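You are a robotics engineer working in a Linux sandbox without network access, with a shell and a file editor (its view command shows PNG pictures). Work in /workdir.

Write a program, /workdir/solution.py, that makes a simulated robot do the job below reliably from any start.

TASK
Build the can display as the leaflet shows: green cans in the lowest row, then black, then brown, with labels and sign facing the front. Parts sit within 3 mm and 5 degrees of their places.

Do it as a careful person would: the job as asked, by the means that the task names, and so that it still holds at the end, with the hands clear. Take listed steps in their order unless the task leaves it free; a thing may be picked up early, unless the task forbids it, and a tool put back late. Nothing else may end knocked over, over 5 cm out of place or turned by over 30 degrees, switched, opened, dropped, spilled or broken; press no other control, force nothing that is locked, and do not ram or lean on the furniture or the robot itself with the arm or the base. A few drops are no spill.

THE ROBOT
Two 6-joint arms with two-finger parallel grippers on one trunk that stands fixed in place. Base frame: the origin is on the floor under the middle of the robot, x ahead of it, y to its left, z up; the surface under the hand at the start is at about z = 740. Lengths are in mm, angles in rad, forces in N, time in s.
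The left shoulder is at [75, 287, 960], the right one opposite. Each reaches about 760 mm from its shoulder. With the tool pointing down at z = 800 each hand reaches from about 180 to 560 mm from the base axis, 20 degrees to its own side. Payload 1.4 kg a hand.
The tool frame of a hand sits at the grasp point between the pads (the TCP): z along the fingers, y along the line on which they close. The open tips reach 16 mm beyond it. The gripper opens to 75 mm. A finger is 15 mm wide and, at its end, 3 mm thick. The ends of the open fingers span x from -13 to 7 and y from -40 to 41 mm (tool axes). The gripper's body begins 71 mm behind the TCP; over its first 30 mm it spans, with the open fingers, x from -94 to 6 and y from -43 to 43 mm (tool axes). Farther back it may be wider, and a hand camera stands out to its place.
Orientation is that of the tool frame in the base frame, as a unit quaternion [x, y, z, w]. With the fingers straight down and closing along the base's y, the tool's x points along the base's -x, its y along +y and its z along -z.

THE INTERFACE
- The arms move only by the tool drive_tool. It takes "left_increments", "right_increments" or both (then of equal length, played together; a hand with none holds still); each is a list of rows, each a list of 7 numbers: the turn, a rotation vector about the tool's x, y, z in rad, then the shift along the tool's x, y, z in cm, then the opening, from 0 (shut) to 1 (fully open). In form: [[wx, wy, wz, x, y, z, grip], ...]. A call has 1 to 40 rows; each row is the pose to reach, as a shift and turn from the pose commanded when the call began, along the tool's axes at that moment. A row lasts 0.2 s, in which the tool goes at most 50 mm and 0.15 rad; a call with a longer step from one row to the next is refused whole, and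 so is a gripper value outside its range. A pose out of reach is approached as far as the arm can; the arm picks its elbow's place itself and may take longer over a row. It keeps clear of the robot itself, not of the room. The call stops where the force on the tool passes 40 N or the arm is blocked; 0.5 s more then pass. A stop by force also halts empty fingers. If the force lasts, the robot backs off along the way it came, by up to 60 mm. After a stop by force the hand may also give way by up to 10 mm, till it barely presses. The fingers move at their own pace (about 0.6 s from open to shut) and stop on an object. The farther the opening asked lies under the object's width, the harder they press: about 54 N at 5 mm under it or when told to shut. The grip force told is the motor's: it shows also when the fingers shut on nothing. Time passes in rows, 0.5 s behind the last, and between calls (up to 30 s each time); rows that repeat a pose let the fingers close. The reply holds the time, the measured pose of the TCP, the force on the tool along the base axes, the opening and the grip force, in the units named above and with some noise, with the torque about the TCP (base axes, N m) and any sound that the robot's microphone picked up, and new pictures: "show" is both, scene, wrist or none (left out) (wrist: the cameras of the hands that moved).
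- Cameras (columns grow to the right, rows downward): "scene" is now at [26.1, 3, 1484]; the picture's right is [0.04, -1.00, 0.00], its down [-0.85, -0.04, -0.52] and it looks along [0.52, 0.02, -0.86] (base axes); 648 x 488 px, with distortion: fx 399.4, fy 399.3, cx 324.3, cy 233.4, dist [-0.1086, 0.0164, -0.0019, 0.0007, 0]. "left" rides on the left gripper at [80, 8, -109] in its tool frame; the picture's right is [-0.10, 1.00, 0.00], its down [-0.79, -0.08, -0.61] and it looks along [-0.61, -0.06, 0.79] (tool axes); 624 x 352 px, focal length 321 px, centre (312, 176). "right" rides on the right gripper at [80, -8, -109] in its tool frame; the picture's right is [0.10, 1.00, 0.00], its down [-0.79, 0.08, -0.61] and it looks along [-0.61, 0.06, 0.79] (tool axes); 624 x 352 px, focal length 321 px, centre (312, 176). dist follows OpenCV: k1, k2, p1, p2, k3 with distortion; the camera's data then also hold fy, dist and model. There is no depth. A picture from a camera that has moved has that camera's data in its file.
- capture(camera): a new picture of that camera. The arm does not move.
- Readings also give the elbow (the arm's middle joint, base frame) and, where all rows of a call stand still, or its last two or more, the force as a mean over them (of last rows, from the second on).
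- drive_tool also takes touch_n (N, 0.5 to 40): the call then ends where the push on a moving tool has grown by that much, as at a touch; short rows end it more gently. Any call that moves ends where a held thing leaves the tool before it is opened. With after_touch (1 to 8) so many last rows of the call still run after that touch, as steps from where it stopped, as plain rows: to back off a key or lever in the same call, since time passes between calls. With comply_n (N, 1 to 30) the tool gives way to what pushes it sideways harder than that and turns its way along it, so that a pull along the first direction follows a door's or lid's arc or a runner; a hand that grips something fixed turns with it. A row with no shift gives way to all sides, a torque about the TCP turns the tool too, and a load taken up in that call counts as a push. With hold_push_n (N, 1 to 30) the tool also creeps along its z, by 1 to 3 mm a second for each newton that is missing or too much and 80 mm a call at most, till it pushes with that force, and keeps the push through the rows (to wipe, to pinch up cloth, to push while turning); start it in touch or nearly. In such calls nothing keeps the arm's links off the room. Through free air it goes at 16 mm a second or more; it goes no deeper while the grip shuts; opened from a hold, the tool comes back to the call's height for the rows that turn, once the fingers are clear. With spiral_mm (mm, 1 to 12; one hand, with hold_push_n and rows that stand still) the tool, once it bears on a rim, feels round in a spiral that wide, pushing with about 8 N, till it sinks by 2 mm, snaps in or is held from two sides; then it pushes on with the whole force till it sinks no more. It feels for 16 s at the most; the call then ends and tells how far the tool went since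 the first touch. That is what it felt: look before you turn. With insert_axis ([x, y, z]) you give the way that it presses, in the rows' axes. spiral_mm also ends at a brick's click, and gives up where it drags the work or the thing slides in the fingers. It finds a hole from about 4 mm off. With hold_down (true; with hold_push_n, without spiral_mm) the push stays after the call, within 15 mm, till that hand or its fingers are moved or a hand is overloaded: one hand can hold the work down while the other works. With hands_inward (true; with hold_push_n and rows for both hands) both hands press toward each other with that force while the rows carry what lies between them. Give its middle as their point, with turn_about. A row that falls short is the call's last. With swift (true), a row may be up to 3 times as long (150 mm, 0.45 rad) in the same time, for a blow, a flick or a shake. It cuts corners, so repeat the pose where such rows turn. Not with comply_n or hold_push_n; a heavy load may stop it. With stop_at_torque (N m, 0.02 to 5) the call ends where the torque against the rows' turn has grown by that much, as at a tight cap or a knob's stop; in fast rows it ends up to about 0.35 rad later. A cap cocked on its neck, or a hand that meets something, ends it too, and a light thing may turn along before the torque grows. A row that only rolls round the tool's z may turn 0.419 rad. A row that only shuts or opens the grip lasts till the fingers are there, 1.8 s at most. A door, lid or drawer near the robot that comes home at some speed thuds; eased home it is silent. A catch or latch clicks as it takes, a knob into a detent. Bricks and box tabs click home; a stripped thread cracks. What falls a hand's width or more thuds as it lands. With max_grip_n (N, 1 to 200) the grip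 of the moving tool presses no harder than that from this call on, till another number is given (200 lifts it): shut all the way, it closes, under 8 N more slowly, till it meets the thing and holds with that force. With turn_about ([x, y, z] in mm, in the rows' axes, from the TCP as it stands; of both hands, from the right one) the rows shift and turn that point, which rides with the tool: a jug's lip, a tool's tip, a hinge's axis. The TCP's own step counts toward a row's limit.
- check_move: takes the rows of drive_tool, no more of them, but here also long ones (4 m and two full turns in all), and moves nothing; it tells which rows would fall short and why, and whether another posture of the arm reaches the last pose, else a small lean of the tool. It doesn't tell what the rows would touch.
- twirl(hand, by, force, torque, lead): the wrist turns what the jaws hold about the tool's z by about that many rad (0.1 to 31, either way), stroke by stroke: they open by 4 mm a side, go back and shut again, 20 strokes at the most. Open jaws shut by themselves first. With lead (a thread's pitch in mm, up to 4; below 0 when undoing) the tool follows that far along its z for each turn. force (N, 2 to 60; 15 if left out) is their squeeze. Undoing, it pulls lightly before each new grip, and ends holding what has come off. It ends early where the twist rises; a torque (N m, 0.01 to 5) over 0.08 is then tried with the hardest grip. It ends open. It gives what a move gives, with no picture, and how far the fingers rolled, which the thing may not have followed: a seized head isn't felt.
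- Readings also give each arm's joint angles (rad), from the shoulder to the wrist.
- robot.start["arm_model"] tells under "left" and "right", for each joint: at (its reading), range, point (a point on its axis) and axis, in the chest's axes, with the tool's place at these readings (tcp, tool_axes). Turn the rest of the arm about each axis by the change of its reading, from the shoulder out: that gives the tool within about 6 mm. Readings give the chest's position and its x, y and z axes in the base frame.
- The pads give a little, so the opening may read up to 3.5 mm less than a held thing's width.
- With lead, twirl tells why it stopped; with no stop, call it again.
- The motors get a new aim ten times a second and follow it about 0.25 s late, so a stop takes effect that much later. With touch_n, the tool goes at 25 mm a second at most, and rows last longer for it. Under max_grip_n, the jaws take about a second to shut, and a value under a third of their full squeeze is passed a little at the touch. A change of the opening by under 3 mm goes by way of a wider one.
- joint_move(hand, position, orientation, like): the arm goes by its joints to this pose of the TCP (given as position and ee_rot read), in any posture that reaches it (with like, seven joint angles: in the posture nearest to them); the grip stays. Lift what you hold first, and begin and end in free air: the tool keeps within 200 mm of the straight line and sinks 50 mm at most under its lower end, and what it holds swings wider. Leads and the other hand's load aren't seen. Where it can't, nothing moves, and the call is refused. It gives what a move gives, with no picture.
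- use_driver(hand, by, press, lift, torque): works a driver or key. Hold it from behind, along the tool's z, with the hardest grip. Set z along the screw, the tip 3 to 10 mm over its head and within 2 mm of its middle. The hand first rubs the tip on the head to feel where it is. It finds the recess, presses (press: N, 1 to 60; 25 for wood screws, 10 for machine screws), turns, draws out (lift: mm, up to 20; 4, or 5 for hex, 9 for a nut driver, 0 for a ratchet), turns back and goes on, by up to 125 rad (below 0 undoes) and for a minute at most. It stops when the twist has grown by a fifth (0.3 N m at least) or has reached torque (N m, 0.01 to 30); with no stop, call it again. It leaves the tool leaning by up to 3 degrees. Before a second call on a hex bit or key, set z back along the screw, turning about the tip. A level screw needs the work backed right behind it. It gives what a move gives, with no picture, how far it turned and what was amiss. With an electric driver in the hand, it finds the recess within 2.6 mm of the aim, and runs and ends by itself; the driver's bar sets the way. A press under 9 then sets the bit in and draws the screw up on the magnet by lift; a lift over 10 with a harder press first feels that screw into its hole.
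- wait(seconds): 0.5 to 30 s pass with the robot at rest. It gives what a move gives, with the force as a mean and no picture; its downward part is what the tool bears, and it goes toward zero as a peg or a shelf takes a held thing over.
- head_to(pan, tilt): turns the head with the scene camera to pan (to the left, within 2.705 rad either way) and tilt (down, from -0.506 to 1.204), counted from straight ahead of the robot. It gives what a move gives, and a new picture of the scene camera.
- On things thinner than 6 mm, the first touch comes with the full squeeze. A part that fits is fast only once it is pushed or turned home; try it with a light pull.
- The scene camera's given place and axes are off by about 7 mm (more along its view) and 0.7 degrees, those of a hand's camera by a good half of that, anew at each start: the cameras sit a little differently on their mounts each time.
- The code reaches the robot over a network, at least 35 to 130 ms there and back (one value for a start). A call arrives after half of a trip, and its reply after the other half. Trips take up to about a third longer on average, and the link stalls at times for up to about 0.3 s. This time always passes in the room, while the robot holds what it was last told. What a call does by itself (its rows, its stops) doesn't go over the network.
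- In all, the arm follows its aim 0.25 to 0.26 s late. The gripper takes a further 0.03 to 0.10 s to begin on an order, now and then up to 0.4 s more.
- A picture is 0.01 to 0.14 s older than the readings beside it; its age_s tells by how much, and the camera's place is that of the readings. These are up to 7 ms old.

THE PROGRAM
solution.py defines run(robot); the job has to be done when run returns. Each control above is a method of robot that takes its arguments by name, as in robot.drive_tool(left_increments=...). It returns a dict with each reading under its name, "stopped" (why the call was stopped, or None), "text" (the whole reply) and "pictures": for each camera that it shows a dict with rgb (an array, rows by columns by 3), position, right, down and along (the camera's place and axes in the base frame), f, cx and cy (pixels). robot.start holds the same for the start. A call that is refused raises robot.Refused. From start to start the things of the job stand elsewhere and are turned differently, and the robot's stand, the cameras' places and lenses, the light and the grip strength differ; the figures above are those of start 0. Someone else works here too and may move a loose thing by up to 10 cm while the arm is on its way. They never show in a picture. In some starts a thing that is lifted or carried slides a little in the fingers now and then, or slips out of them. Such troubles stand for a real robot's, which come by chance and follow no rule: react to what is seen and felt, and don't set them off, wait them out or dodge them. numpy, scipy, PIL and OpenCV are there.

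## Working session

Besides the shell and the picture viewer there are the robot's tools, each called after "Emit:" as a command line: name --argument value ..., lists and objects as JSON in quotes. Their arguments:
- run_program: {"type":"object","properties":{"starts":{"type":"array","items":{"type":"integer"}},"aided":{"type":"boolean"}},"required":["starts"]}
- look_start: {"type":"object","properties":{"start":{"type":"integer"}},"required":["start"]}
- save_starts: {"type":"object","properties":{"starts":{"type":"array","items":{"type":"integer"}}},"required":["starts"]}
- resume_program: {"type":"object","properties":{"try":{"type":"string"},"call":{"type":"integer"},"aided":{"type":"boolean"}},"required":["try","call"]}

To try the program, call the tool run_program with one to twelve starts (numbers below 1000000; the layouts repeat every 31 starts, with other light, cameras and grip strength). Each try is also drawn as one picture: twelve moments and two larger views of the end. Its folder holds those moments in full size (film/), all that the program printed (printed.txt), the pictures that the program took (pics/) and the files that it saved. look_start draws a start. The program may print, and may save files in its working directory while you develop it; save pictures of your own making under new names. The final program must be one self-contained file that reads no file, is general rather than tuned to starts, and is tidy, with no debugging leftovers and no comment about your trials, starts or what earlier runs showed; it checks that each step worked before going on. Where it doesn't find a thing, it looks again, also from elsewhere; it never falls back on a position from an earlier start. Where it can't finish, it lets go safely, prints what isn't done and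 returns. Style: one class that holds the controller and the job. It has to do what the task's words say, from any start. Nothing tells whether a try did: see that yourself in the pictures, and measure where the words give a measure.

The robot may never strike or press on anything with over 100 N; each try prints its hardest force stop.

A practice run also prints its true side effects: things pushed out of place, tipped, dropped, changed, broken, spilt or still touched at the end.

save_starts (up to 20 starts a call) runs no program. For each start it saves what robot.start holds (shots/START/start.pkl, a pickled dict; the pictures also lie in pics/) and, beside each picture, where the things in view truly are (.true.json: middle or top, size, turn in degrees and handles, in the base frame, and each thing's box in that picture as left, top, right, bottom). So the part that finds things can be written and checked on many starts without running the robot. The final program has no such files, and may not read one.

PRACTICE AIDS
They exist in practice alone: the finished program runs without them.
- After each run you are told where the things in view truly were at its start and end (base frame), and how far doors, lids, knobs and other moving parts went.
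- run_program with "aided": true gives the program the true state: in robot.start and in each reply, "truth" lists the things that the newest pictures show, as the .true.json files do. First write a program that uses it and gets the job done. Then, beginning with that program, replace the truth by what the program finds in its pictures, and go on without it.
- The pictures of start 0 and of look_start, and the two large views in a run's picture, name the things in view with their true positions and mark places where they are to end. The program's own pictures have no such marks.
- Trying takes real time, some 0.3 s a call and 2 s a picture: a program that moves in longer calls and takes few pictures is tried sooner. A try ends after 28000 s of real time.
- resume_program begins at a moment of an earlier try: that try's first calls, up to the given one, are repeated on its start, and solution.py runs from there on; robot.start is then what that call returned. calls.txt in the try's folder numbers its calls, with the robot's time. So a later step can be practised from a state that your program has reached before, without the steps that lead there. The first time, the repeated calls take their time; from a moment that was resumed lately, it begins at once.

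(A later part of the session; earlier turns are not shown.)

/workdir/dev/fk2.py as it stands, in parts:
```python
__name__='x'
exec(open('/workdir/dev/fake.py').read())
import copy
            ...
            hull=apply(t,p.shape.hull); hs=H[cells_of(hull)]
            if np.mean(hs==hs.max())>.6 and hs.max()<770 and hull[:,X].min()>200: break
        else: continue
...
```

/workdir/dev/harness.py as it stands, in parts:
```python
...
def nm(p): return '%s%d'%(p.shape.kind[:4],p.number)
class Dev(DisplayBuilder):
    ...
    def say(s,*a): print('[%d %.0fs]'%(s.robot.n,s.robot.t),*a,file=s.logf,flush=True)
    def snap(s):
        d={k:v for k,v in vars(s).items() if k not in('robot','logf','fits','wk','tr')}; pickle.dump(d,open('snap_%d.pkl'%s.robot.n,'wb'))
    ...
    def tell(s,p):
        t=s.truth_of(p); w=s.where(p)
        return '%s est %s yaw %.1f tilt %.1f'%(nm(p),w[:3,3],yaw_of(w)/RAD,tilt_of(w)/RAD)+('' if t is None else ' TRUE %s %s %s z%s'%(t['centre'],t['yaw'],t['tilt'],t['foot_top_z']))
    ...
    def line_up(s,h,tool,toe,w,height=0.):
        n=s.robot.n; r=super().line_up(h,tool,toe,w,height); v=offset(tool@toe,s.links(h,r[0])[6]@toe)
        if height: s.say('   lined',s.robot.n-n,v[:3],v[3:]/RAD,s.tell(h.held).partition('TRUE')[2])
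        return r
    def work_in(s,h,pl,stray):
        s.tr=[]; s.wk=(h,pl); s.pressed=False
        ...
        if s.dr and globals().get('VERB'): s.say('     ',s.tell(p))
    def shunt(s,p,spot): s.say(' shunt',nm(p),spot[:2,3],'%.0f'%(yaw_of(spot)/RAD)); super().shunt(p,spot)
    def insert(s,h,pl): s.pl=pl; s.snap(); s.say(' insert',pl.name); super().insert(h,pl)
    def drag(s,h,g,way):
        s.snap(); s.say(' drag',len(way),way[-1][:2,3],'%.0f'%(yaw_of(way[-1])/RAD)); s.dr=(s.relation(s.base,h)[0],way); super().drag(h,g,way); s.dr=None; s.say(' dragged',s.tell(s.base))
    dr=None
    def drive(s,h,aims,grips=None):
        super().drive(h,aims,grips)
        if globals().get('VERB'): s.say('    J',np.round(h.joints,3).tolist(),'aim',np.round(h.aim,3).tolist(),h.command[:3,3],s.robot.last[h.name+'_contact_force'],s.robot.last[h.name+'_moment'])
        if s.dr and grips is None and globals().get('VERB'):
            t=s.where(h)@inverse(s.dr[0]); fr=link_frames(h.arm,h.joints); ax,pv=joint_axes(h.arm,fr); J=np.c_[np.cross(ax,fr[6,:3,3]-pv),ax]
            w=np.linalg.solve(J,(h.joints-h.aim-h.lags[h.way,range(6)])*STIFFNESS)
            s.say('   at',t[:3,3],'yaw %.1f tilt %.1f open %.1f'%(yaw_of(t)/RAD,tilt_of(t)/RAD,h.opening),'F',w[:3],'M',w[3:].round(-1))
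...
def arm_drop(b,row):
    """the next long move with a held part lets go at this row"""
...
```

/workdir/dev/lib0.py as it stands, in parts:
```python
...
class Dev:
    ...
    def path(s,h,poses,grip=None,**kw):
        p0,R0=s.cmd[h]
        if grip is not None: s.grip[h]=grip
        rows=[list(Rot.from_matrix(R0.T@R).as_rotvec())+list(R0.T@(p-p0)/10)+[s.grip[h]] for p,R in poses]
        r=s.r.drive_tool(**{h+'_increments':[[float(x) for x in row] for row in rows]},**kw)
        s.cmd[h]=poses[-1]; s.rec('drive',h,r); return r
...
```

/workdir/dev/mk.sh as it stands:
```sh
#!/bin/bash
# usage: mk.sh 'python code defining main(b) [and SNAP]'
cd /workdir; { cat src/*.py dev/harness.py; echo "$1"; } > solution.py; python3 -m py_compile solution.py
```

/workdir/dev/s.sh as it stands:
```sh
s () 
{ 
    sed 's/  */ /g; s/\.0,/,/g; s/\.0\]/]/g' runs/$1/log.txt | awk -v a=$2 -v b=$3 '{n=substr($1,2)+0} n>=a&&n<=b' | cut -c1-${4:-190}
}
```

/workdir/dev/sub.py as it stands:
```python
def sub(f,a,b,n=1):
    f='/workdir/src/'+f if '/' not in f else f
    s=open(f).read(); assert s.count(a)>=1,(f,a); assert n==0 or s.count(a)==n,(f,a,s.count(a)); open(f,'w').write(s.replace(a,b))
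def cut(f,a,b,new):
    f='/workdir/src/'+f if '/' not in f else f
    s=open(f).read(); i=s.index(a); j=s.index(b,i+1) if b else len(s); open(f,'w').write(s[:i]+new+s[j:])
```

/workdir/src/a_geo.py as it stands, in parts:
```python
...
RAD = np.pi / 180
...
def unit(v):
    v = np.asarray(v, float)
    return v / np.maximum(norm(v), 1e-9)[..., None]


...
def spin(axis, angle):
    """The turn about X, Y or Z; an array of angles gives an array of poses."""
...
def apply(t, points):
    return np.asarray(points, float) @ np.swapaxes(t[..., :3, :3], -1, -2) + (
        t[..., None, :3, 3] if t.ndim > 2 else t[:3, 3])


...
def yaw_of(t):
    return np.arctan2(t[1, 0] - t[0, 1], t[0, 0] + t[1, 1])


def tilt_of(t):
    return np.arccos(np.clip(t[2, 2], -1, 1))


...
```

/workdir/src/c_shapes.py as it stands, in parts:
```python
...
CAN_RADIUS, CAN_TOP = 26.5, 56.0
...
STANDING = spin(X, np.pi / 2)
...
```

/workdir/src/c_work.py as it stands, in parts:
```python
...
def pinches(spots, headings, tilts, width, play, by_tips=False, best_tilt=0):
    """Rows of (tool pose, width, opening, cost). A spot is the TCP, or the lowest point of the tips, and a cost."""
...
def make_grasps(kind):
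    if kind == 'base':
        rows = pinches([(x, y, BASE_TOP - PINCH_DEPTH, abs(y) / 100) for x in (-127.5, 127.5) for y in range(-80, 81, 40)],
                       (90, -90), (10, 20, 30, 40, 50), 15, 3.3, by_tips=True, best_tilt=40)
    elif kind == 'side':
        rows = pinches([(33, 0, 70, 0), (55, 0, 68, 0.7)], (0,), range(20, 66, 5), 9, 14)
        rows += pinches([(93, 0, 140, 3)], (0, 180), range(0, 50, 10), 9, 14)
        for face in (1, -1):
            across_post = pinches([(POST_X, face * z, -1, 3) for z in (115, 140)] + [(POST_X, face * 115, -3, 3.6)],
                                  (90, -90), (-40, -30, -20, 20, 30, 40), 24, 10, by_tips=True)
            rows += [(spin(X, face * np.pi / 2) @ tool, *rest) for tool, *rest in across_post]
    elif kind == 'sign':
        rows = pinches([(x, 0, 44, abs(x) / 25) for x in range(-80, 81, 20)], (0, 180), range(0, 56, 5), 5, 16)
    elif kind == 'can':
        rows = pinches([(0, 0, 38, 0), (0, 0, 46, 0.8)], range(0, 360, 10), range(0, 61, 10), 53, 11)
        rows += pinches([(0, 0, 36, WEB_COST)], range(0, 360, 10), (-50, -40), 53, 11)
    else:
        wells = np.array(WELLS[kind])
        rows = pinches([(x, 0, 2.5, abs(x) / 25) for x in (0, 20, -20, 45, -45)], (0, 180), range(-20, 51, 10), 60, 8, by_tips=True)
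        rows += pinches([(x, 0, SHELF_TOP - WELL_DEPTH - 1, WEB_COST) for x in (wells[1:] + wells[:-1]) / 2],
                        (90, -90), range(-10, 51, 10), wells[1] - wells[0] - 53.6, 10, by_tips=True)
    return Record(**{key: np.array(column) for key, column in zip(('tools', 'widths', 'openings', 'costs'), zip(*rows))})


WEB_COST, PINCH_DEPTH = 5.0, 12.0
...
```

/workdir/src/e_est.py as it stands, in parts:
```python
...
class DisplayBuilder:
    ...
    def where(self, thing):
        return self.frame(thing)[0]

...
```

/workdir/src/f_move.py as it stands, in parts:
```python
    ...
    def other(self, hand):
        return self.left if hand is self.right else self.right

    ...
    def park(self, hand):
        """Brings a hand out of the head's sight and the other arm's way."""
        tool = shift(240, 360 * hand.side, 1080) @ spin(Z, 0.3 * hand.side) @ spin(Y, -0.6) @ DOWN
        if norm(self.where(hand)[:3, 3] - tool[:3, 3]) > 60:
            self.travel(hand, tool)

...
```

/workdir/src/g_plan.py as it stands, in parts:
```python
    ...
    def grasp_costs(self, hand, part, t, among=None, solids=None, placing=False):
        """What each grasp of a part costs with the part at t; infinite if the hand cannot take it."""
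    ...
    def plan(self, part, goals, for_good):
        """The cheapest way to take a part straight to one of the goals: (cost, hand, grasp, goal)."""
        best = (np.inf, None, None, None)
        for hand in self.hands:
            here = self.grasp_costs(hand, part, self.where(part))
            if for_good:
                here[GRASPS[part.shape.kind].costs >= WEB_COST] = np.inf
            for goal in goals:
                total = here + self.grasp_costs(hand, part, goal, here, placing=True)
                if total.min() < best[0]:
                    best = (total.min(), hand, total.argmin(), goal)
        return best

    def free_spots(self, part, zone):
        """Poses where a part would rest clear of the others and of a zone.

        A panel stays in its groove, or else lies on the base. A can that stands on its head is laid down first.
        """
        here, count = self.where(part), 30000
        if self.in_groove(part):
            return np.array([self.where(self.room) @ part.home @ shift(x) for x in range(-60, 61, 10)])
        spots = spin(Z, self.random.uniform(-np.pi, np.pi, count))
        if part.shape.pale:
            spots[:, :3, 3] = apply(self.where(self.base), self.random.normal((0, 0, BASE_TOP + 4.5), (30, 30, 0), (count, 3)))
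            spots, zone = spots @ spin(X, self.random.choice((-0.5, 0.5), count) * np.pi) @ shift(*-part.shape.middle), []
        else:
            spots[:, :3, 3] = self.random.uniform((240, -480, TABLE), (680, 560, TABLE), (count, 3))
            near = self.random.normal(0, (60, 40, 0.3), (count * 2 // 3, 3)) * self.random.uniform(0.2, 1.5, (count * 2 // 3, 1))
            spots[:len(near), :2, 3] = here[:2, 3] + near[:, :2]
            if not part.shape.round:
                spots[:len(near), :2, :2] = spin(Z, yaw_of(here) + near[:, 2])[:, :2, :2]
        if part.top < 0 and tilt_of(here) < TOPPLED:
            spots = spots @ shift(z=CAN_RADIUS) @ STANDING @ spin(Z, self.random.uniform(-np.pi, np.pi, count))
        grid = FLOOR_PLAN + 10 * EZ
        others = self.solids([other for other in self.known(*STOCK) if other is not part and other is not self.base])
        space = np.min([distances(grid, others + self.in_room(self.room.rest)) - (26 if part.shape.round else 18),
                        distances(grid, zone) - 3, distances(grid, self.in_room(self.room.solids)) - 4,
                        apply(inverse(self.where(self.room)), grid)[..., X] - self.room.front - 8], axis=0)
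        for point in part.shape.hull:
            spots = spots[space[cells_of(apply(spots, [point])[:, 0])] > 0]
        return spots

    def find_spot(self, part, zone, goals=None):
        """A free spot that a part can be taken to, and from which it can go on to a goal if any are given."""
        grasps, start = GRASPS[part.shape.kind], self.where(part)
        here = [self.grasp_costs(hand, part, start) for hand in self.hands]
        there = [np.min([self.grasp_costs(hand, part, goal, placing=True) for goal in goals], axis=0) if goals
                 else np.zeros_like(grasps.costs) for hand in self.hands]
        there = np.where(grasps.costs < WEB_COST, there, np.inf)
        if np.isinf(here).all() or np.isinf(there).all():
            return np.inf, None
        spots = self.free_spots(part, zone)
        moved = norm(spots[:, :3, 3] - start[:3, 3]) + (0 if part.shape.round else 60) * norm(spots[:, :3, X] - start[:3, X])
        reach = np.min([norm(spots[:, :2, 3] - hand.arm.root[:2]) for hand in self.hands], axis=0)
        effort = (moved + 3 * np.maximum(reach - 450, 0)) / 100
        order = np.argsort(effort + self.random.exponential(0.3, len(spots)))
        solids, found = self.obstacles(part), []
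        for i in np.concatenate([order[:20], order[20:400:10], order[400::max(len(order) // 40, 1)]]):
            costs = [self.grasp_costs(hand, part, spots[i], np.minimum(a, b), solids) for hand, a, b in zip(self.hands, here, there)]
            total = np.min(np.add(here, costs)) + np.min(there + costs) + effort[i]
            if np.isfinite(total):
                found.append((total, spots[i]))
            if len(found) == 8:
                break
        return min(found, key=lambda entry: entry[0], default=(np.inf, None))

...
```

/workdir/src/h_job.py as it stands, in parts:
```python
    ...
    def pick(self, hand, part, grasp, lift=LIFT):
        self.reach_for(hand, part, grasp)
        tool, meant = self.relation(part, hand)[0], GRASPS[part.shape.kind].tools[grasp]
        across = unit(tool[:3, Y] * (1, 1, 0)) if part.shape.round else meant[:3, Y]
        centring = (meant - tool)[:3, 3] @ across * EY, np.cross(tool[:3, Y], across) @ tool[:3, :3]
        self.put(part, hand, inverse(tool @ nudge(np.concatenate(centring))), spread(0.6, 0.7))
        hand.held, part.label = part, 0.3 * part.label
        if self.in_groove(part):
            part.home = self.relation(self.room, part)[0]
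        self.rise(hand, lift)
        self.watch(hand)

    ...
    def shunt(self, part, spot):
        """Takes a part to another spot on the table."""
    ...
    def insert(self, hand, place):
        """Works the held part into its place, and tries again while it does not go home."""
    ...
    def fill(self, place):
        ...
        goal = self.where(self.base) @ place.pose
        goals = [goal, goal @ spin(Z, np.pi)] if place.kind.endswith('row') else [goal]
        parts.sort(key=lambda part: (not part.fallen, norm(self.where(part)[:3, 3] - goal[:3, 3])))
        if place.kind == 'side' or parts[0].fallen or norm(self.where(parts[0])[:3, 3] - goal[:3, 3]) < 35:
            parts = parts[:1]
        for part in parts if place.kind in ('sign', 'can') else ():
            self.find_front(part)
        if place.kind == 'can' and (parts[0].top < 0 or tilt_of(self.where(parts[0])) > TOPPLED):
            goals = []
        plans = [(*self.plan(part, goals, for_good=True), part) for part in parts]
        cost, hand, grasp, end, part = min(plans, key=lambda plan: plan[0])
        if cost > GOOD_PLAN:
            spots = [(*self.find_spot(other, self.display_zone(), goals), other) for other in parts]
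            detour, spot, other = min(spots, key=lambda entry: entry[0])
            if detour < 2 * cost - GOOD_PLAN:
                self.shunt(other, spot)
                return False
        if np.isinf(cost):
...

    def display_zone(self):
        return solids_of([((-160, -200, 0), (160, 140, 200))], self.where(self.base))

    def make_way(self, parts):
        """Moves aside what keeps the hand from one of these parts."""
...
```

```bash
cd /workdir; cat > /tmp/e5.py <<'EOF'
import sys; sys.path.insert(0,'/workdir/dev')
from sub import *
sub('g_plan.py','total = here + self.grasp_costs(hand, part, goal, here, placing=True)','total = here + self.grasp_costs(hand, part, goal, here, placing=for_good)')
sub('c_work.py','''pinches([(0, 0, 36, WEB_COST)], range(0, 360, 10), (-50, -40), 53, 11)''','''pinches([(0, 0, 32, WEB_COST)], range(0, 360, 15), (-115, -90, -65, -50, -40, 75, 90, 115), 53, 11)''')
sub('c_work.py','''(90, -90), (-40, -30, -20, 20, 30, 40), 24, 10, by_tips=True)''','''(90, -90), range(-40, 41, 10), 24, 10, by_tips=True)''')
sub('g_plan.py','''    def free_spots(self, part, zone):
        """Poses where a part would rest clear of the others and of a zone.

        A panel stays in its groove, or else lies on the base. A can that stands on its head is laid down first.
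        """''','''    def free_spots(self, part, zone, lying=False):
        """Poses where a part would rest clear of the others and of a zone. A panel stays in its groove or lies on the base."""''')
sub('g_plan.py','if part.top < 0 and tilt_of(here) < TOPPLED:','if lying:')
sub('g_plan.py','def find_spot(self, part, zone, goals=None):','def find_spot(self, part, zone, goals=None, lying=False):')
sub('g_plan.py','spots = self.free_spots(part, zone)','spots = self.free_spots(part, zone, lying)')
sub('h_job.py','''            goals = []
''','''            self.stand_up(parts[0])
            return False
''')
sub('h_job.py','''    def display_zone(self):''','''    def stand_up(self, can):
        """One step towards a fallen can that stands on its foot. If need be it is laid down more handily first."""
        for lying in (can.top < 0, True):
            spot = self.find_spot(can, self.display_zone(), lying=lying)[1]
            if spot is not None:
                return self.shunt(can, spot)
        self.make_way([can])

    def display_zone(self):''')
sub('/workdir/dev/fk2.py','hs.max()<770','(hs.max()<741 or 764<hs.max()<766)')
EOF
python3 /tmp/e5.py; (OMP_NUM_THREADS=1 timeout 560 python3 dev/fk2.py side 0 1 3 6 8 9 10 > /tmp/fl1.txt 2>&1; OMP_NUM_THREADS=1 timeout 200 python3 dev/fk2.py up 0 4 >> /tmp/fl1.txt 2>&1 ) & OMP_NUM_THREADS=1 timeout 500 python3 dev/fk2.py can 0 1 3 6 8 > /tmp/fl2.txt 2>&1; sleep 30; cut -c1-220 /tmp/fl1.txt /tmp/fl2.txt
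```

```text
1 1 [430. -43. 770.] up [0.1 1. ] face -1 OK 3s [shunt(391,-87)>(400,-104) L:si2/70$16] R:si2/60$19
1 1 [ 403. -110.  770.] up [-0.1 -1. ] face 1 OK 2s [shunt(374,-59)>(308,-80) R:si2/100$14] L:si2/80$20
1 1 [ 390. -110.  770.] up [-0.3  1. ] face -1 OK 2s R:si2/70$16
1 1 [393. -93. 770.] up [ 0.2 -1. ] face 1 OK 4s [shunt(350,-53)>(425,-14) R:si2/100$13] L:si2/80$21
1 1 [436. -70. 770.] up [0.2 1. ] face -1 OK 3s [shunt(394,-112)>(395,-119) R:si2/110$17] R:si2/60$18
3 0 [420.  66. 770.] up [-0.2 -1. ] face 1 OK 2s [shunt(398,121)>(452,140) R:si1/80$14] L:si1/50$19
3 0 [415. 197. 770.] up [0.2 1. ] face -1 OK 3s [shunt(375,154)>(398,200) L:si1/100$13] R:si1/70$17
3 0 [417. 108. 770.] up [-0. -1.] face 1 OK 3s [shunt(386,158)>(388,161) R:si1/70$16] L:si1/50$19
3 0 [396.  69. 770.] up [-0.2  1. ] face -1 OK 3s [shunt(375,14)>(384,221) L:si1/80$18] R:si1/70$17
3 0 [407. 119. 770.] up [-0.1  1. ] face -1 OK 3s [shunt(380,67)>(387,190) L:si1/100$17] R:si1/80$18
6 0 [423.  34. 770.] up [-0.1  1. ] face -1 OK 3s [shunt(394,-17)>(385,-10) L:si1/80$16] R:si1/80$21
6 0 [358.  19. 770.] up [ 0. -1.] face 1 OK 3s [shunt(323,67)>(361,127) R:si1/80$16] L:si1/70$19
6 0 [387.   8. 770.] up [0.1 1. ] face -1 OK 4s [shunt(350,-37)>(314,47) R:si1/110$16] R:si1/80$19
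6 0 [358.  23. 770.] up [ 0.1 -1. ] face 1 OK 4s [shunt(320,69)>(396,123) R:si1/80$16] L:si1/60$18
6 0 [346. -28. 770.] up [ 0. -1.] face 1 OK 3s [shunt(313,21)>(321,34) L:si1/110$11] L:si1/70$13
8 0 [407. -55. 770.] up [0. 1.] face -1 OK 4s [shunt(372,-103)>(365,-89) L:si1/70$16] R:si1/70$18
8 0 [416.  32. 770.] up [0.1 1. ] face -1 OK 5s [shunt(378,-12)>(408,-106) L:si1/80$16] R:si1/70$18
8 0 [413.  34. 770.] up [-0.1 -1. ] face 1 OK 3s [shunt(384,85)>(382,83) R:si1/70$16] L:si1/70$19
8 0 [408.  94. 770.] up [0.6 0.8] face -1 OK 3s [shunt(351,77)>(345,72) L:si1/110$14] R:si1/70$18
8 0 [426. -55. 770.] up [0.1 1. ] face -1 OK 5s [shunt(388,-100)>(395,-95) L:si1/70$16] R:si1/70$18
9 0 [435. 287. 744.] up [0.1 1. ] face -1 OK 4s [shunt(397,242)>(365,162) L:si1/100$12] R:si1/70$17
9 0 [394. 136. 770.] up [-0.4 -0.9] face 1 OK 1s L:si1/60$15
9 0 [355.  81. 770.] up [-0.4  0.9] face -1 OK 4s [shunt(343,23)>(295,143) R:si1/120$18] R:si1/80$19
9 0 [424.  39. 770.] up [ 0.4 -0.9] face 1 OK 2s [shunt(376,72)>(344,93) L:si1/120$11] L:si1/60$12
9 0 [405.  -1. 770.] up [ 0.5 -0.9] face 1 OK 2s [shunt(351,24)>(360,43) L:si1/120$14] L:si1/60$19
10 0 [384.  -3. 770.] up [0.3 0.9] face -1 OK 4s [shunt(336,-38)>(327,99) R:si1/110$16] R:si1/70$19
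10 0 [384. 129. 770.] up [0.4 0.9] face -1 OK 3s [shunt(333,98)>(321,65) L:si1/110$13] R:si1/80$18
10 0 [397. 123. 770.] up [ 0.4 -0.9] face 1 OK 3s [shunt(347,154)>(370,152) L:si1/100$16] L:si1/60$18
10 0 [386.  78. 770.] up [0.1 1. ] face -1 OK 5s [shunt(350,31)>(292,54) L:si1/100$17] R:si1/80$18
10 0 [391. 134. 770.] up [0.2 1. ] face -1 OK 4s [shunt(349,93)>(357,115) L:si1/100$12] R:si1/70$17
4 8 [529. -23. 768.] up [ 0. -0.] face -1 OK 72s !no can is within reach! [shunt(529,-23)>(431,271) L:ca9/50$16] [shunt(447,325)>(426,329) L:ca9/115$32] !no can is within reach! [shunt(426,329)>(417,336) L:ca9/60$9] [shu
4 8 [525. -40. 768.] up [ 0. -0.] face 1 FAIL  5s !no can is within reach!
4 8 [553. -16. 768.] up [ 0. -0.] face -1 OK 96s [shunt(553,-16)>(429,-288) R:ca9/50$13] [shunt(425,-343)>(430,-345) R:ca5/0$2] [shunt(431,-345)>(432,-345) R:ca5/0$2] [shunt(433,-345)>(432,-345) R:ca5/0$2] [shunt(432,-34
1 11 [ 372. -320.  766.] up [ 0.2 -1. ] face 1 OK 16s [shunt(367,-293)>(361,-292) R:ca4/65$19] [shunt(361,-292)>(358,-293) R:ca4/50$6] R:ca4/0$2
1 11 [ 344. -202.  766.] up [ 0.4 -0.9] face 1 OK 5s [shunt(333,-177)>(331,-198) R:ca4/50$7] R:ca4/0$4
1 11 [ 353. -226.  766.] up [ 0.1 -1. ] face 1 OK 4s [shunt(352,-198)>(349,-198) R:ca4/50$6] R:ca4/20$4
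1 11 [ 346. -191.  766.] up [-0.1 -1. ] face -1 OK 4s [shunt(348,-163)>(338,-193) R:ca4/50$6] R:ca4/20$4
1 11 [ 322. -190.  766.] up [ 0.4 -0.9] face 1 OK 8s [shunt(311,-164)>(303,-194) R:ca4/50$6] R:ca4/0$3
3 6 [527.  94. 766.] up [ 0.9 -0.4] face 1 FAIL  2s !no can is within reach!
3 6 [536.  67. 766.] up [-0.2 -1. ] face 1 FAIL  185s !no can is within reach! [shunt(541,94)>(537,154) L:ca12/90$29]
3 6 [ 395. -197.  766.] up [0.7 0.7] face 1 OK 37s [shunt(377,-217)>(420,-230) R:ca12/75$26] !no can is within reach! [shunt(420,-230)>(328,421) L:ca12/50$19] L:ca12/0$9
3 6 [ 284. -124.  766.] up [0.9 0.5] face 1 OK 12s [shunt(260,-139)>(277,438) L:ca12/50$19] L:ca12/30$4
3 6 [527.  66. 766.] up [ 1. -0.] face -1 FAIL  1s !no can is within reach!
6 12 [ 651. -322.  766.] up [-0.2 -1. ] face 1 FAIL  1s !no can is within reach!
6 12 [ 623. -190.  766.] up [1.  0.1] face -1 FAIL  1s !no can is within reach!
6 12 [ 482. -275.  766.] up [-0.1 -1. ] face -1 OK 6s [shunt(486,-248)>(492,-303) R:ca6/50$8] R:ca6/0$4
6 12 [ 584. -208.  766.] up [-0.4 -0.9] face -1 OK 6s [shunt(595,-182)>(507,-304) R:ca6/50$13] R:ca6/20$3
6 12 [ 585. -211.  766.] up [ 0. -1.] face 1 FAIL  1s !no can is within reach!
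8 8 [488. -40. 791.] up [ 1.  -0.1] face 1 FAIL  1s !no can is within reach!
8 8 [ 622. -301.  766.] up [ 0.8 -0.6] face -1 FAIL  106s [shunt(604,-351)>(504,-367) R:ca6/30$3] !no can is within reach!
8 8 [301. 194. 766.] up [0.1 1. ] face 1 OK 4s [shunt(297,166)>(305,198) L:ca9/50$6] L:ca9/10$5
8 8 [ 275. -177.  766.] up [-0.9 -0.4] face 1 FAIL  1s !no can is within reach!
```

```bash
cd /workdir; cat > /tmp/e6.py <<'EOF'
import sys; sys.path.insert(0,'/workdir/dev')
from sub import *
sub('c_work.py','''(-115, -90, -65, -50, -40, 75, 90, 115), 53, 11)
''','''(-115, -90, -65, -50, -40, 75, 90, 115), 53, 11)
        by_ends = pinches([(0, CAN_TOP / 2, 4, 2 * WEB_COST)], (0, 180), (0,), CAN_TOP, 10)
        rows += [(spin(Z, turn * RAD) @ STANDING @ tool, *rest) for turn in range(0, 360, 15) for tool, *rest in by_ends]
''')
sub('h_job.py','''across = unit(tool[:3, Y] * (1, 1, 0)) if part.shape.round else meant[:3, Y]''','''across = unit(tool[:3, Y] * (1, 1, 0)) if part.shape.round and abs(meant[Z, Y]) < 0.5 else meant[:3, Y]''')
EOF
python3 /tmp/e6.py; (OMP_NUM_THREADS=1 timeout 300 python3 dev/fk2.py can 0 1 3 6 8 > /tmp/fl1.txt 2>&1 ) & OMP_NUM_THREADS=1 timeout 300 python3 dev/fk2.py can 1 4 9 10 > /tmp/fl2.txt 2>&1; sleep 3; cut -c1-220 /tmp/fl1.txt /tmp/fl2.txt
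```

```text
1 11 [ 372. -320.  766.] up [ 0.2 -1. ] face 1 OK 18s [shunt(367,-293)>(379,-297) R:ca4/65$19] [shunt(380,-297)>(380,-295) R:ca4/50$11] R:ca4/0$3
1 11 [ 344. -202.  766.] up [ 0.4 -0.9] face 1 OK 6s [shunt(333,-177)>(333,-197) R:ca4/50$7] R:ca4/0$3
1 11 [ 353. -226.  766.] up [ 0.1 -1. ] face 1 OK 3s [shunt(352,-198)>(354,-205) R:ca4/50$6] R:ca4/20$3
1 11 [ 346. -191.  766.] up [-0.1 -1. ] face -1 OK 6s [shunt(348,-163)>(345,-194) R:ca4/50$6] R:ca4/20$4
1 11 [ 322. -190.  766.] up [ 0.4 -0.9] face 1 OK 5s [shunt(311,-164)>(320,-196) R:ca4/50$6] R:ca4/0$3
3 6 [527.  94. 766.] up [ 0.9 -0.4] face 1 FAIL  2s !no can is within reach!
3 6 [536.  67. 766.] up [-0.2 -1. ] face 1 OK 99s !no can is within reach! [shunt(541,94)>(416,440) L:ca12/90$30] [shunt(416,440)>(414,443) L:ca12/50$12] L:ca12/40$6
3 6 [ 395. -197.  766.] up [0.7 0.7] face 1 OK 19s [shunt(377,-217)>(401,339) L:ca12/90$22] [shunt(401,339)>(405,340) L:ca12/50$6] L:ca12/40$5
3 6 [ 284. -124.  766.] up [0.9 0.5] face 1 OK 16s [shunt(260,-139)>(257,320) L:ca12/50$19] L:ca12/0$7
3 6 [527.  66. 766.] up [ 1. -0.] face -1 FAIL  1s !no can is within reach!
6 12 [ 651. -322.  766.] up [-0.2 -1. ] face 1 OK 23s !no can is within reach! [shunt(658,-294)>(559,-296) R:ca6/90$22] [shunt(559,-296)>(513,-316) R:ca6/50$9] R:ca6/0$5
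6 12 [ 623. -190.  766.] up [1.  0.1] face -1 FAIL  1s !no can is within reach!
6 12 [ 482. -275.  766.] up [-0.1 -1. ] face -1 OK 6s [shunt(486,-248)>(476,-300) R:ca6/50$8] R:ca6/0$4
6 12 [ 584. -208.  766.] up [-0.4 -0.9] face -1 OK 7s [shunt(595,-182)>(482,-309) R:ca6/50$13] R:ca6/20$3
4 10 [ 344. -163.  766.] up [-1. -0.] face -1 FAIL  194s !no can is within reach! [shunt(372,-162)>(367,-151) R:ca8/90$23] [shunt(368,-151)>(278,-143) R:ca8/60$12] [shunt(279,-143)>(269,-131) R:ca8/60$14] [shunt(269,-131
```

```bash
cd /workdir; cat > /tmp/e7.py <<'EOF'
import sys; sys.path.insert(0,'/workdir/dev')
from sub import *
sub('c_work.py','range(0, 360, 10), range(0, 61, 10), 53, 11)','range(0, 360, 10), range(0, 51, 10), 53, 11)')
sub('c_work.py','(-115, -90, -65, -50, -40, 75, 90, 115)','(-115, -90, -70, -60, -50, -40, 70, 90, 115)')
EOF
python3 /tmp/e7.py; (OMP_NUM_THREADS=1 timeout 150 python3 dev/fk2.py can 0 1 3 > /tmp/fl1.txt 2>&1 ) & OMP_NUM_THREADS=1 timeout 150 python3 dev/fk2.py can 1 4 9 10 > /tmp/fl2.txt 2>&1; sleep 1; cut -c1-200 /tmp/fl1.txt /tmp/fl2.txt; ls runs/031_start24 | grep snap | sed 's/snap_//;s/.pkl//' | sort -n | tr '\n' ' '; grep " insert" runs/031_start24/log.txt runs/031_start6/log.txt runs/031_start2/log.txt | cut -c6-60 | tr '\n' ';'
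```

```text
1 11 [ 372. -320.  766.] up [ 0.2 -1. ] face 1 OK 15s [shunt(367,-293)>(348,-303) R:ca4/70$19] [shunt(348,-304)>(346,-301) R:ca4/50$8] R:ca4/0$2
1 11 [ 344. -202.  766.] up [ 0.4 -0.9] face 1 OK 4s [shunt(333,-177)>(324,-194) R:ca4/50$7] R:ca4/0$4
1 11 [ 353. -226.  766.] up [ 0.1 -1. ] face 1 OK 3s [shunt(352,-198)>(352,-203) R:ca4/50$6] R:ca4/20$4
1 11 [ 346. -191.  766.] up [-0.1 -1. ] face -1 OK 3s [shunt(348,-163)>(337,-192) R:ca4/50$6] R:ca4/20$3
1 11 [ 322. -190.  766.] up [ 0.4 -0.9] face 1 OK 5s [shunt(311,-164)>(319,-211) R:ca4/50$6] R:ca4/0$2
3 6 [527.  94. 766.] up [ 0.9 -0.4] face 1 FAIL  1s !no can is within reach!
3 6 [536.  67. 766.] up [-0.2 -1. ] face 1 OK 26s !no can is within reach! [shunt(541,94)>(422,530) L:ca12/90$25] [shunt(422,530)>(418,525) L:ca12/50$7] L:ca12/30$4
3 6 [ 395. -197.  766.] up [0.7 0.7] face 1 OK 16s [shunt(377,-217)>(345,326) L:ca12/90$23] [shunt(345,326)>(348,329) L:ca12/50$6] L:ca12/0$8
3 6 [ 284. -124.  766.] up [0.9 0.5] face 1 OK 11s [shunt(260,-139)>(249,360) L:ca12/50$19] L:ca12/0$7
3 6 [527.  66. 766.] up [ 1. -0.] face -1 FAIL  1s !no can is within reach!
0 5 9 15 19 24 38 39 50 69 79 99 108 126 135 155 164 189 200 222 235 254 266 286 300 318 328 347 357 378 388 408 426 435 456 468 486 504 524 535 551 571 572 573 574 575 576 577 578 031_start24/log.txt:[50 118s]  insert left side;031_start24/log.txt:[79 170s]  insert right side;031_start24/log.txt:[108 225s]  insert lowest shelf;031_start24/log.txt:[135 271s]  insert middle shelf;031_start24/log.txt:[164 326s]  insert top shelf;031_start24/log.txt:[200 395s]  insert sign;031_start24/log.txt:[235 458s]  insert brown can 1 of t;031_start24/log.txt:[266 516s]  insert brown can 2 of t;031_start24/log.txt:[300 578s]  insert black can 1 of t;031_start24/log.txt:[328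 634s]  insert black can 2 of t;031_start24/log.txt:[357 691s]  insert black can 3 of t;031_start24/log.txt:[388 753s]  insert green can 1 of t;031_start24/log.txt:[435 851s]  insert green can 2 of t;031_start24/log.txt:[486 964s]  insert green can 3 of t;031_start24/log.txt:[535 1062s]  insert brown can 2 of ;031_start6/log.txt:[88 160s]  insert left side;031_start6/log.txt:[122 218s]  insert right side;031_start6/log.txt:[151 270s]  insert lowest shelf;031_start6/log.txt:[179 327s]  insert middle shelf;031_start6/log.txt:[228 424s]  insert top shelf;031_start6/log.txt:[260 480s]  insert sign;031_start6/log.txt:[295 544s]  insert brown can 1 of th;031_start6/log.txt:[325 601s]  insert brown can 2 of th;031_start6/log.txt:[358 662s]  insert black can 1 of th;031_start6/log.txt:[394 729s]  insert black can 2 of th;031_start6/log.txt:[427 797s]  insert black can 3 of th;031_start6/log.txt:[452 846s]  insert green can 1 of th;031_start6/log.txt:[470 882s]  insert green can 1 of th;031_start6/log.txt:[501 944s]  insert green can 1 of th;031_start6/log.txt:[532 996s]  insert green can 2 of th;031_start6/log.txt:[583 1092s]  insert green can 3 of t;031_start2/log.txt:[121 211s]  insert left side;031_start2/log.txt:[151 266s]  insert right side;031_start2/log.txt:[180 316s]  insert lowest shelf;031_start2/log.txt:[209 372s]  insert middle shelf;031_start2/log.txt:[243 440s]  insert top shelf;031_start2/log.txt:[273 494s]  insert sign;031_start2/log.txt:[307 553s]  insert brown can 1 of th;031_start2/log.txt:[356 638s]  insert brown can 2 of th;031_start2/log.txt:[388 705s]  insert black can 1 of th;031_start2/log.txt:[417 765s]  insert black can 2 of th;031_start2/log.txt:[537 973s]  insert black can 2 of th;031_start2/log.txt:[570 1040s]  insert black can 3 of t;031_start2/log.txt:[646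 1167s]  insert green can 1 of t;031_start2/log.txt:[672 1222s]  insert green can 2 of t;031_start2/log.txt:[715 1304s]  insert green can 3 of t;031_start2/log.txt:[760 1393s]  insert brown can 2 of t;
```

```bash
cd /workdir; python3 - <<'EOF'
import sys; sys.path.insert(0,'/workdir/dev')
from sub import *
sub('/workdir/dev/harness.py',"""    def insert(s,h,pl): s.pl=pl; s.snap(); s.say(' insert',pl.name); super().insert(h,pl)
""","""    def insert(s,h,pl):
        s.pl=pl; s.snap(); s.say(' insert',pl.name); D=globals().get('DROPS',{})
        for k in [k for k in D if pl.name.startswith(k)]: s.park(s.other(h)); arm_drop(s,D.pop(k))
        super().insert(h,pl)
    def locate(s,p):
        s.say(' locate',nm(p),s.where(p)[:3,3]); super().locate(p); s.say(' located',s.tell(p),'top %.2f'%p.top)
    def find_fallen(s,o,c,p,near,reach):
        r=super().find_fallen(o,c,p,near,reach); s.say('  hint',apply(near,p.shape.middle),'-> %.2f'%r[0],apply(r[1],p.shape.middle),'tilt %.0f'%(tilt_of(r[1])/RAD)); return r
    def stand_up(s,p): s.say(' stand up',s.tell(p),'top %.2f'%p.top); super().stand_up(p)
""")
sub('/workdir/dev/harness.py',"def shunt(s,p,spot): s.say(' shunt',nm(p),spot[:2,3],'%.0f'%(yaw_of(spot)/RAD));","def shunt(s,p,spot): s.say(' shunt',nm(p),spot[:2,3],'%.0f tilt %.0f'%(yaw_of(spot)/RAD,tilt_of(spot)/RAD));")
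EOF
dev/mk.sh "LIMIT=55; DROPS={'right side':9,'middle shelf':9,'brown can 2':10,'black can 2':9,'green can 1':11}
def main(b): b.build()"
```

```text
(no output)
```

Emit:
run_program --starts '[18,12,7,25]' --aided true

```text
start 18: the program ran to its end; ended at 174 s after 78 calls; force stops 0; side effects: none; picture: runs/035_start18/film.png
truly, at the start (base frame, mm): display base middle [320.0, 77.0, 752.0], turned 179.0 degrees; stepped side middle [317.0, -86.0, 835.0], turned 3.0 degrees; stepped side middle [319.0, -131.0, 835.0], turned 3.0 degrees; three-well shelf middle [247.0, 347.0, 746.0], turned -69.0 degrees; slim sweet corn tuna can middle [244.0, -247.0, 768.0], turned -119.0 degrees; slim sweet corn tuna can middle [338.0, -337.0, 768.0], turned -65.0 degrees; slim sweet corn tuna can middle [626.0, -241.0, 768.0], turned -20.0 degrees; three-well shelf middle [401.0, 356.0, 746.0], turned -83.0 degrees; slim hot pepper tuna can middle [224.0, -364.0, 768.0], turned -39.0 degrees; slim hot pepper tuna can middle [502.0, -157.0, 768.0], turned -10.0 degrees; slim hot pepper tuna can middle [537.0, -284.0, 768.0], turned -118.0 degrees; two-well shelf middle [543.0, 333.0, 746.0], turned 103.0 degrees; slim sweet pepper tuna can middle [343.0, -249.0, 768.0], turned -33.0 degrees; slim sweet pepper tuna can middle [425.0, -271.0, 768.0], turned -102.0 degrees; header sign middle [321.0, -176.0, 778.0], turned -177.0 degrees; panel rest middle [319.0, -131.0, 750.0], turned -87.0 degrees
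truly, at the end (base frame, mm): display base middle [320.0, 77.0, 752.0], turned 179.0 degrees; stepped side middle [317.0, -86.0, 835.0], turned 3.0 degrees; stepped side middle [319.0, -131.0, 835.0], turned 3.0 degrees; three-well shelf middle [234.0, 425.0, 746.0], turned -89.0 degrees; slim sweet corn tuna can middle [244.0, -247.0, 768.0], turned -119.0 degrees; slim sweet corn tuna can middle [338.0, -337.0, 768.0], turned -65.0 degrees; slim sweet corn tuna can middle [626.0, -241.0, 768.0], turned -20.0 degrees; slim hot pepper tuna can middle [224.0, -364.0, 768.0], turned -39.0 degrees; slim hot pepper tuna can middle [502.0, -157.0, 768.0], turned -10.0 degrees; slim hot pepper tuna can middle [537.0, -284.0, 768.0], turned -118.0 degrees; slim sweet pepper tuna can middle [343.0, -249.0, 768.0], turned -33.0 degrees; slim sweet pepper tuna can middle [425.0, -271.0, 768.0], turned -102.0 degrees; header sign middle [321.0, -176.0, 778.0], turned -177.0 degrees; panel rest middle [319.0, -131.0, 750.0], turned -87.0 degrees; can display leaflet middle [734.0, 60.0, 873.0], turned -90.0 degrees; tuna fillet tin middle [240.0, -480.0, 753.0], turned -87.0 degrees
s.robot.truth) if k==p.shape.kind]
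                                                ^^^^^^^
AttributeError: 'NoneType' object has no attribute 'shape'

wall 219 cpu 25 {'head_to': 2, 'drive_tool': 150, 'capture': 38} calls 78 t 174.2 placed 0

start 12: the program ran to its end; ended at 122 s after 49 calls; force stops 0; side effects: none; picture: runs/035_start12/film.png
truly, at the start (base frame, mm): display base middle [375.0, 46.0, 752.0], turned 92.0 degrees; stepped side middle [355.0, -146.0, 835.0], turned 0.0 degrees; stepped side middle [356.0, -191.0, 835.0], turned 0.0 degrees; three-well shelf middle [279.0, 362.0, 746.0], turned -87.0 degrees; slim sweet corn tuna can middle [255.0, -305.0, 768.0], turned -125.0 degrees; slim sweet corn tuna can middle [338.0, -434.0, 768.0], turned -95.0 degrees; slim sweet corn tuna can middle [621.0, -280.0, 768.0], turned -53.0 degrees; three-well shelf middle [370.0, 334.0, 746.0], turned -89.0 degrees; slim hot pepper tuna can middle [227.0, -414.0, 768.0], turned -51.0 degrees; slim hot pepper tuna can middle [421.0, -305.0, 768.0], turned -45.0 degrees; slim hot pepper tuna can middle [571.0, -411.0, 768.0], turned -157.0 degrees; two-well shelf middle [574.0, 419.0, 746.0], turned -160.0 degrees; slim sweet pepper tuna can middle [338.0, -305.0, 768.0], turned -45.0 degrees; slim sweet pepper tuna can middle [455.0, -381.0, 768.0], turned -102.0 degrees; header sign middle [356.0, -236.0, 778.0], turned -180.0 degrees; panel rest middle [356.0, -191.0, 750.0], turned -90.0 degrees
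truly, at the end (base frame, mm): display base middle [375.0, 46.0, 752.0], turned 92.0 degrees; stepped side middle [355.0, -146.0, 835.0], turned 0.0 degrees; stepped side middle [356.0, -191.0, 835.0], turned 0.0 degrees; three-well shelf middle [279.0, 362.0, 746.0], turned -87.0 degrees; slim sweet corn tuna can middle [255.0, -305.0, 768.0], turned -125.0 degrees; slim sweet corn tuna can middle [621.0, -280.0, 768.0], turned -53.0 degrees; three-well shelf middle [379.0, 374.0, 746.0], turned -89.0 degrees; slim hot pepper tuna can middle [421.0, -305.0, 768.0], turned -45.0 degrees; two-well shelf middle [574.0, 419.0, 746.0], turned -160.0 degrees; slim sweet pepper tuna can middle [338.0, -305.0, 768.0], turned -45.0 degrees; header sign middle [356.0, -236.0, 778.0], turned -180.0 degrees; panel rest middle [356.0, -191.0, 750.0], turned -90.0 degrees; can display leaflet middle [674.0, 54.0, 873.0], turned -100.0 degrees
[39] Setback: the left arm stopped: stopped in row 7 (left hand): the held thing left the tool; the commanded pose is now the measured one
[39] Setback: a part slipped out of the left hand
s.robot.truth) if k==p.shape.kind]
                                                ^^^^^^^
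AttributeError: 'NoneType' object has no attribute 'shape'

wall 165 cpu 35 {'head_to': 2, 'drive_tool': 91, 'capture': 32} calls 49 t 122.4 placed 0

start 7: the program ran to its end; ended at 112 s after 47 calls; force stops 0; side effects: none; picture: runs/035_start7/film.png
truly, at the start (base frame, mm): display base middle [344.0, 6.0, 752.0], turned -89.0 degrees; stepped side middle [362.0, -184.0, 835.0], turned 4.0 degrees; stepped side middle [365.0, -229.0, 835.0], turned 4.0 degrees; three-well shelf middle [234.0, 312.0, 746.0], turned -89.0 degrees; slim sweet corn tuna can middle [235.0, -366.0, 768.0], turned -88.0 degrees; slim sweet corn tuna can middle [334.0, -461.0, 768.0], turned -61.0 degrees; slim sweet corn tuna can middle [558.0, -311.0, 768.0], turned -47.0 degrees; three-well shelf middle [353.0, 324.0, 746.0], turned -90.0 degrees; slim hot pepper tuna can middle [214.0, -474.0, 768.0], turned 5.0 degrees; slim hot pepper tuna can middle [438.0, -349.0, 768.0], turned -49.0 degrees; slim hot pepper tuna can middle [571.0, -417.0, 768.0], turned -125.0 degrees; two-well shelf middle [464.0, 308.0, 746.0], turned -92.0 degrees; slim sweet pepper tuna can middle [331.0, -366.0, 768.0], turned -40.0 degrees; slim sweet pepper tuna can middle [430.0, -451.0, 768.0], turned -113.0 degrees; header sign middle [368.0, -274.0, 778.0], turned -176.0 degrees; panel rest middle [365.0, -229.0, 750.0], turned -86.0 degrees
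truly, at the end (base frame, mm): display base middle [344.0, 6.0, 752.0], turned -89.0 degrees; stepped side middle [362.0, -184.0, 835.0], turned 4.0 degrees; stepped side middle [365.0, -229.0, 835.0], turned 4.0 degrees; three-well shelf middle [234.0, 312.0, 746.0], turned -89.0 degrees; slim sweet corn tuna can middle [235.0, -366.0, 768.0], turned -88.0 degrees; slim sweet corn tuna can middle [334.0, -461.0, 768.0], turned -61.0 degrees; slim sweet corn tuna can middle [558.0, -311.0, 768.0], turned -47.0 degrees; three-well shelf middle [353.0, 324.0, 746.0], turned -90.0 degrees; slim hot pepper tuna can middle [214.0, -474.0, 768.0], turned 5.0 degrees; slim hot pepper tuna can middle [438.0, -349.0, 768.0], turned -49.0 degrees; slim hot pepper tuna can middle [571.0, -417.0, 768.0], turned -125.0 degrees; two-well shelf middle [464.0, 308.0, 746.0], turned -92.0 degrees; slim sweet pepper tuna can middle [331.0, -366.0, 768.0], turned -40.0 degrees; slim sweet pepper tuna can middle [430.0, -451.0, 768.0], turned -113.0 degrees; header sign middle [368.0, -274.0, 778.0], turned -176.0 degrees; can display leaflet middle [676.0, 62.0, 873.0], turned -102.0 degrees
s.robot.truth) if k==p.shape.kind]
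                                                ^^^^^^^
AttributeError: 'NoneType' object has no attribute 'shape'

wall 143 cpu 21 {'head_to': 2, 'drive_tool': 87, 'capture': 30} calls 47 t 112.1 placed 0

start 25: the program ran to its end; ended at 193 s after 94 calls; force stops 0; side effects: none; picture: runs/035_start25/film.png
truly, at the start (base frame, mm): display base middle [427.0, 6.0, 752.0], turned -5.0 degrees; stepped side middle [490.0, -192.0, 835.0], turned 2.0 degrees; stepped side middle [492.0, -237.0, 835.0], turned 2.0 degrees; three-well shelf middle [343.0, 295.0, 746.0], turned -75.0 degrees; slim sweet corn tuna can middle [349.0, -353.0, 768.0], turned -122.0 degrees; slim sweet corn tuna can middle [438.0, -437.0, 768.0], turned -65.0 degrees; slim sweet corn tuna can middle [725.0, -273.0, 768.0], turned -10.0 degrees; three-well shelf middle [465.0, 306.0, 746.0], turned -86.0 degrees; slim hot pepper tuna can middle [352.0, -434.0, 768.0], turned -79.0 degrees; slim hot pepper tuna can middle [523.0, -353.0, 768.0], turned -43.0 degrees; slim hot pepper tuna can middle [628.0, -474.0, 768.0], turned -95.0 degrees; two-well shelf middle [559.0, 294.0, 746.0], turned -89.0 degrees; slim sweet pepper tuna can middle [439.0, -354.0, 768.0], turned -74.0 degrees; slim sweet pepper tuna can middle [608.0, -355.0, 768.0], turned -118.0 degrees; header sign middle [494.0, -282.0, 778.0], turned -178.0 degrees; tuna fillet tin middle [340.0, -580.0, 753.0], turned -87.0 degrees
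truly, at the end (base frame, mm): display base middle [427.0, 6.0, 752.0], turned -5.0 degrees; stepped side middle [490.0, -192.0, 835.0], turned 2.0 degrees; stepped side middle [492.0, -237.0, 835.0], turned 2.0 degrees; three-well shelf middle [328.0, 333.0, 746.0], turned -74.0 degrees; slim sweet corn tuna can middle [349.0, -353.0, 768.0], turned -122.0 degrees; slim sweet corn tuna can middle [438.0, -437.0, 768.0], turned -65.0 degrees; slim sweet corn tuna can middle [725.0, -273.0, 768.0], turned -10.0 degrees; three-well shelf middle [463.0, 329.0, 746.0], turned -86.0 degrees; slim hot pepper tuna can middle [352.0, -434.0, 768.0], turned -79.0 degrees; slim hot pepper tuna can middle [523.0, -353.0, 768.0], turned -43.0 degrees; slim hot pepper tuna can middle [628.0, -474.0, 768.0], turned -95.0 degrees; two-well shelf middle [559.0, 294.0, 746.0], turned -89.0 degrees; slim sweet pepper tuna can middle [439.0, -354.0, 768.0], turned -74.0 degrees; slim sweet pepper tuna can middle [608.0, -355.0, 768.0], turned -118.0 degrees; header sign middle [494.0, -282.0, 778.0], turned -178.0 degrees; can display leaflet middle [736.0, 93.0, 873.0], turned -89.0 degrees
[33] Setback: the left arm stopped: stopped in row 9 (left hand): the held thing left the tool; the commanded pose is now the measured one
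[33] Setback: a part slipped out of the left hand
s.robot.truth) if k==p.shape.kind]
                                                ^^^^^^^
AttributeError: 'NoneType' object has no attribute 'shape'

wall 241 cpu 29 {'head_to': 4, 'drive_tool': 163, 'capture': 43} calls 94 t 193.0 placed 0
```

```bash
cd /workdir; python3 - <<'EOF'
import sys; sys.path.insert(0,'/workdir/dev')
from sub import *
sub('/workdir/dev/harness.py',"v[3:]/RAD,s.tell(h.held).partition('TRUE')[2])\n        return r\n    def work_in","v[3:]/RAD,s.tell(h.held or s.base).partition('TRUE')[2])\n        return r\n    def work_in")
EOF
. dev/s.sh; s 035_start12 25 49 170; s 035_start25 25 60 170
dev/mk.sh "LIMIT=55; DROPS={'right side':9,'middle shelf':9,'brown can 2':10,'black can 2':9,'green can 1':11}
def main(b): b.build()"
```

```text
[30 69s] surveyed 15 room 190 518 base0:0.13 sign6:0.52 can7:0.63 can8:0.20 can9:0.46 can10:0.06 can11:0.24 can12:0.40 can13:0.61 can14:0.82 black green black brown green
[30 69s] STEP set_base
[31 69s] shunt long2 [374.4 378.1] 92 tilt 0
[31 69s] reach left long2 est [368. 338.2 740. ] yaw 90.7 tilt 0.0 TRUE [370, 334, 746] -89.0 0 z[740, 752] grasp 2 [ 0. 0. 18.] tilt 0
[36 90s] shut 59.9 off [ 0.3 -0.6 -0.4] [ 0.2 -0. -0.1]
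[39 95s] TEXT stopped in row 7 (left hand): the held thing left the tool; the commanded pose is now the measured one
[39 95s] PRINT Setback: the left arm stopped: stopped in row 7 (left hand): the held thing left the tool; the commanded pose is now the measured one
[39 95s] PRINT Setback: a part slipped out of the left hand
[39 95s] locate long2 [375.3 378.1 766.9]
[41 99s] located long2 est [377.4 377.8 740. ] yaw 90.7 tilt 0.0 TRUE [379, 374, 746] -89.0 0 z[740, 752] top 10000.00
[42 99s] reach right base0 est [372.4 49.3 740. ] yaw 91.6 tilt 0.0 TRUE [375, 46, 752] 92.0 0 z[740, 765] grasp 17 [-127.5 -40. 29.2] tilt 30
[49 122s] Traceback (most recent call last):
[26 62s] surveyed 15 room 260 455 base0:0.44 sign6:0.58 can7:0.28 can8:0.30 can9:0.66 can10:1.16 can11:0.78 can12:1.08 can13:0.99 can14:0.35 black green green brown black
[26 62s] STEP set_base
[27 62s] shunt long1 [326.3 328. ] 101 tilt 0
[27 62s] reach left long1 est [347. 288.5 740. ] yaw 104.3 tilt 0.0 TRUE [343, 295, 746] -75.0 0 z[740, 752] grasp 9 [ 0. 0. 18.7] tilt 10
[32 77s] shut 60.1 off [-0.7 -0.5 0.5] [-0.1 0.1 0.2]
[33 80s] TEXT stopped in row 9 (left hand): the held thing left the tool; the commanded pose is now the measured one
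[33 80s] PRINT Setback: the left arm stopped: stopped in row 9 (left hand): the held thing left the tool; the commanded pose is now the measured one
[33 80s] PRINT Setback: a part slipped out of the left hand
[33 80s] locate long1 [347.1 288.3 767.2]
[35 85s] located long1 est [347.1 287.9 740. ] yaw 103.3 tilt 0.0 TRUE [343, 294, 746] -76.0 0 z[740, 752] top 10000.00
[36 85s] shunt long1 [333.3 326.9] 106 tilt 0
[36 85s] reach left long1 est [347.2 287.9 740. ] yaw 103.3 tilt 0.0 TRUE [343, 294, 746] -76.0 0 z[740, 752] grasp 10 [ 0. 0. 18.] tilt 0
[42 103s] shut 60.1 off [ 0.5 -0.5 0.7] [ 0.1 -0. -0.1]
[49 114s] let go long1 est [332.9 326.8 739.9] yaw 105.5 tilt 0.1 TRUE [328, 333, 746] -74.0 0 z[740, 752]
[50 114s] shunt long2 [467. 320.5] 93 tilt 0
[50 114s] reach left long2 est [470.4 298.2 739.9] yaw 93.0 tilt 0.0 TRUE [465, 306, 746] -86.0 0 z[740, 752] grasp 9 [ 0. 0. 18.7] tilt 10
[57 126s] shut 60.1 off [ 0.1 0.5 -0.6] [ 0.1 -0.1 0.1]
```

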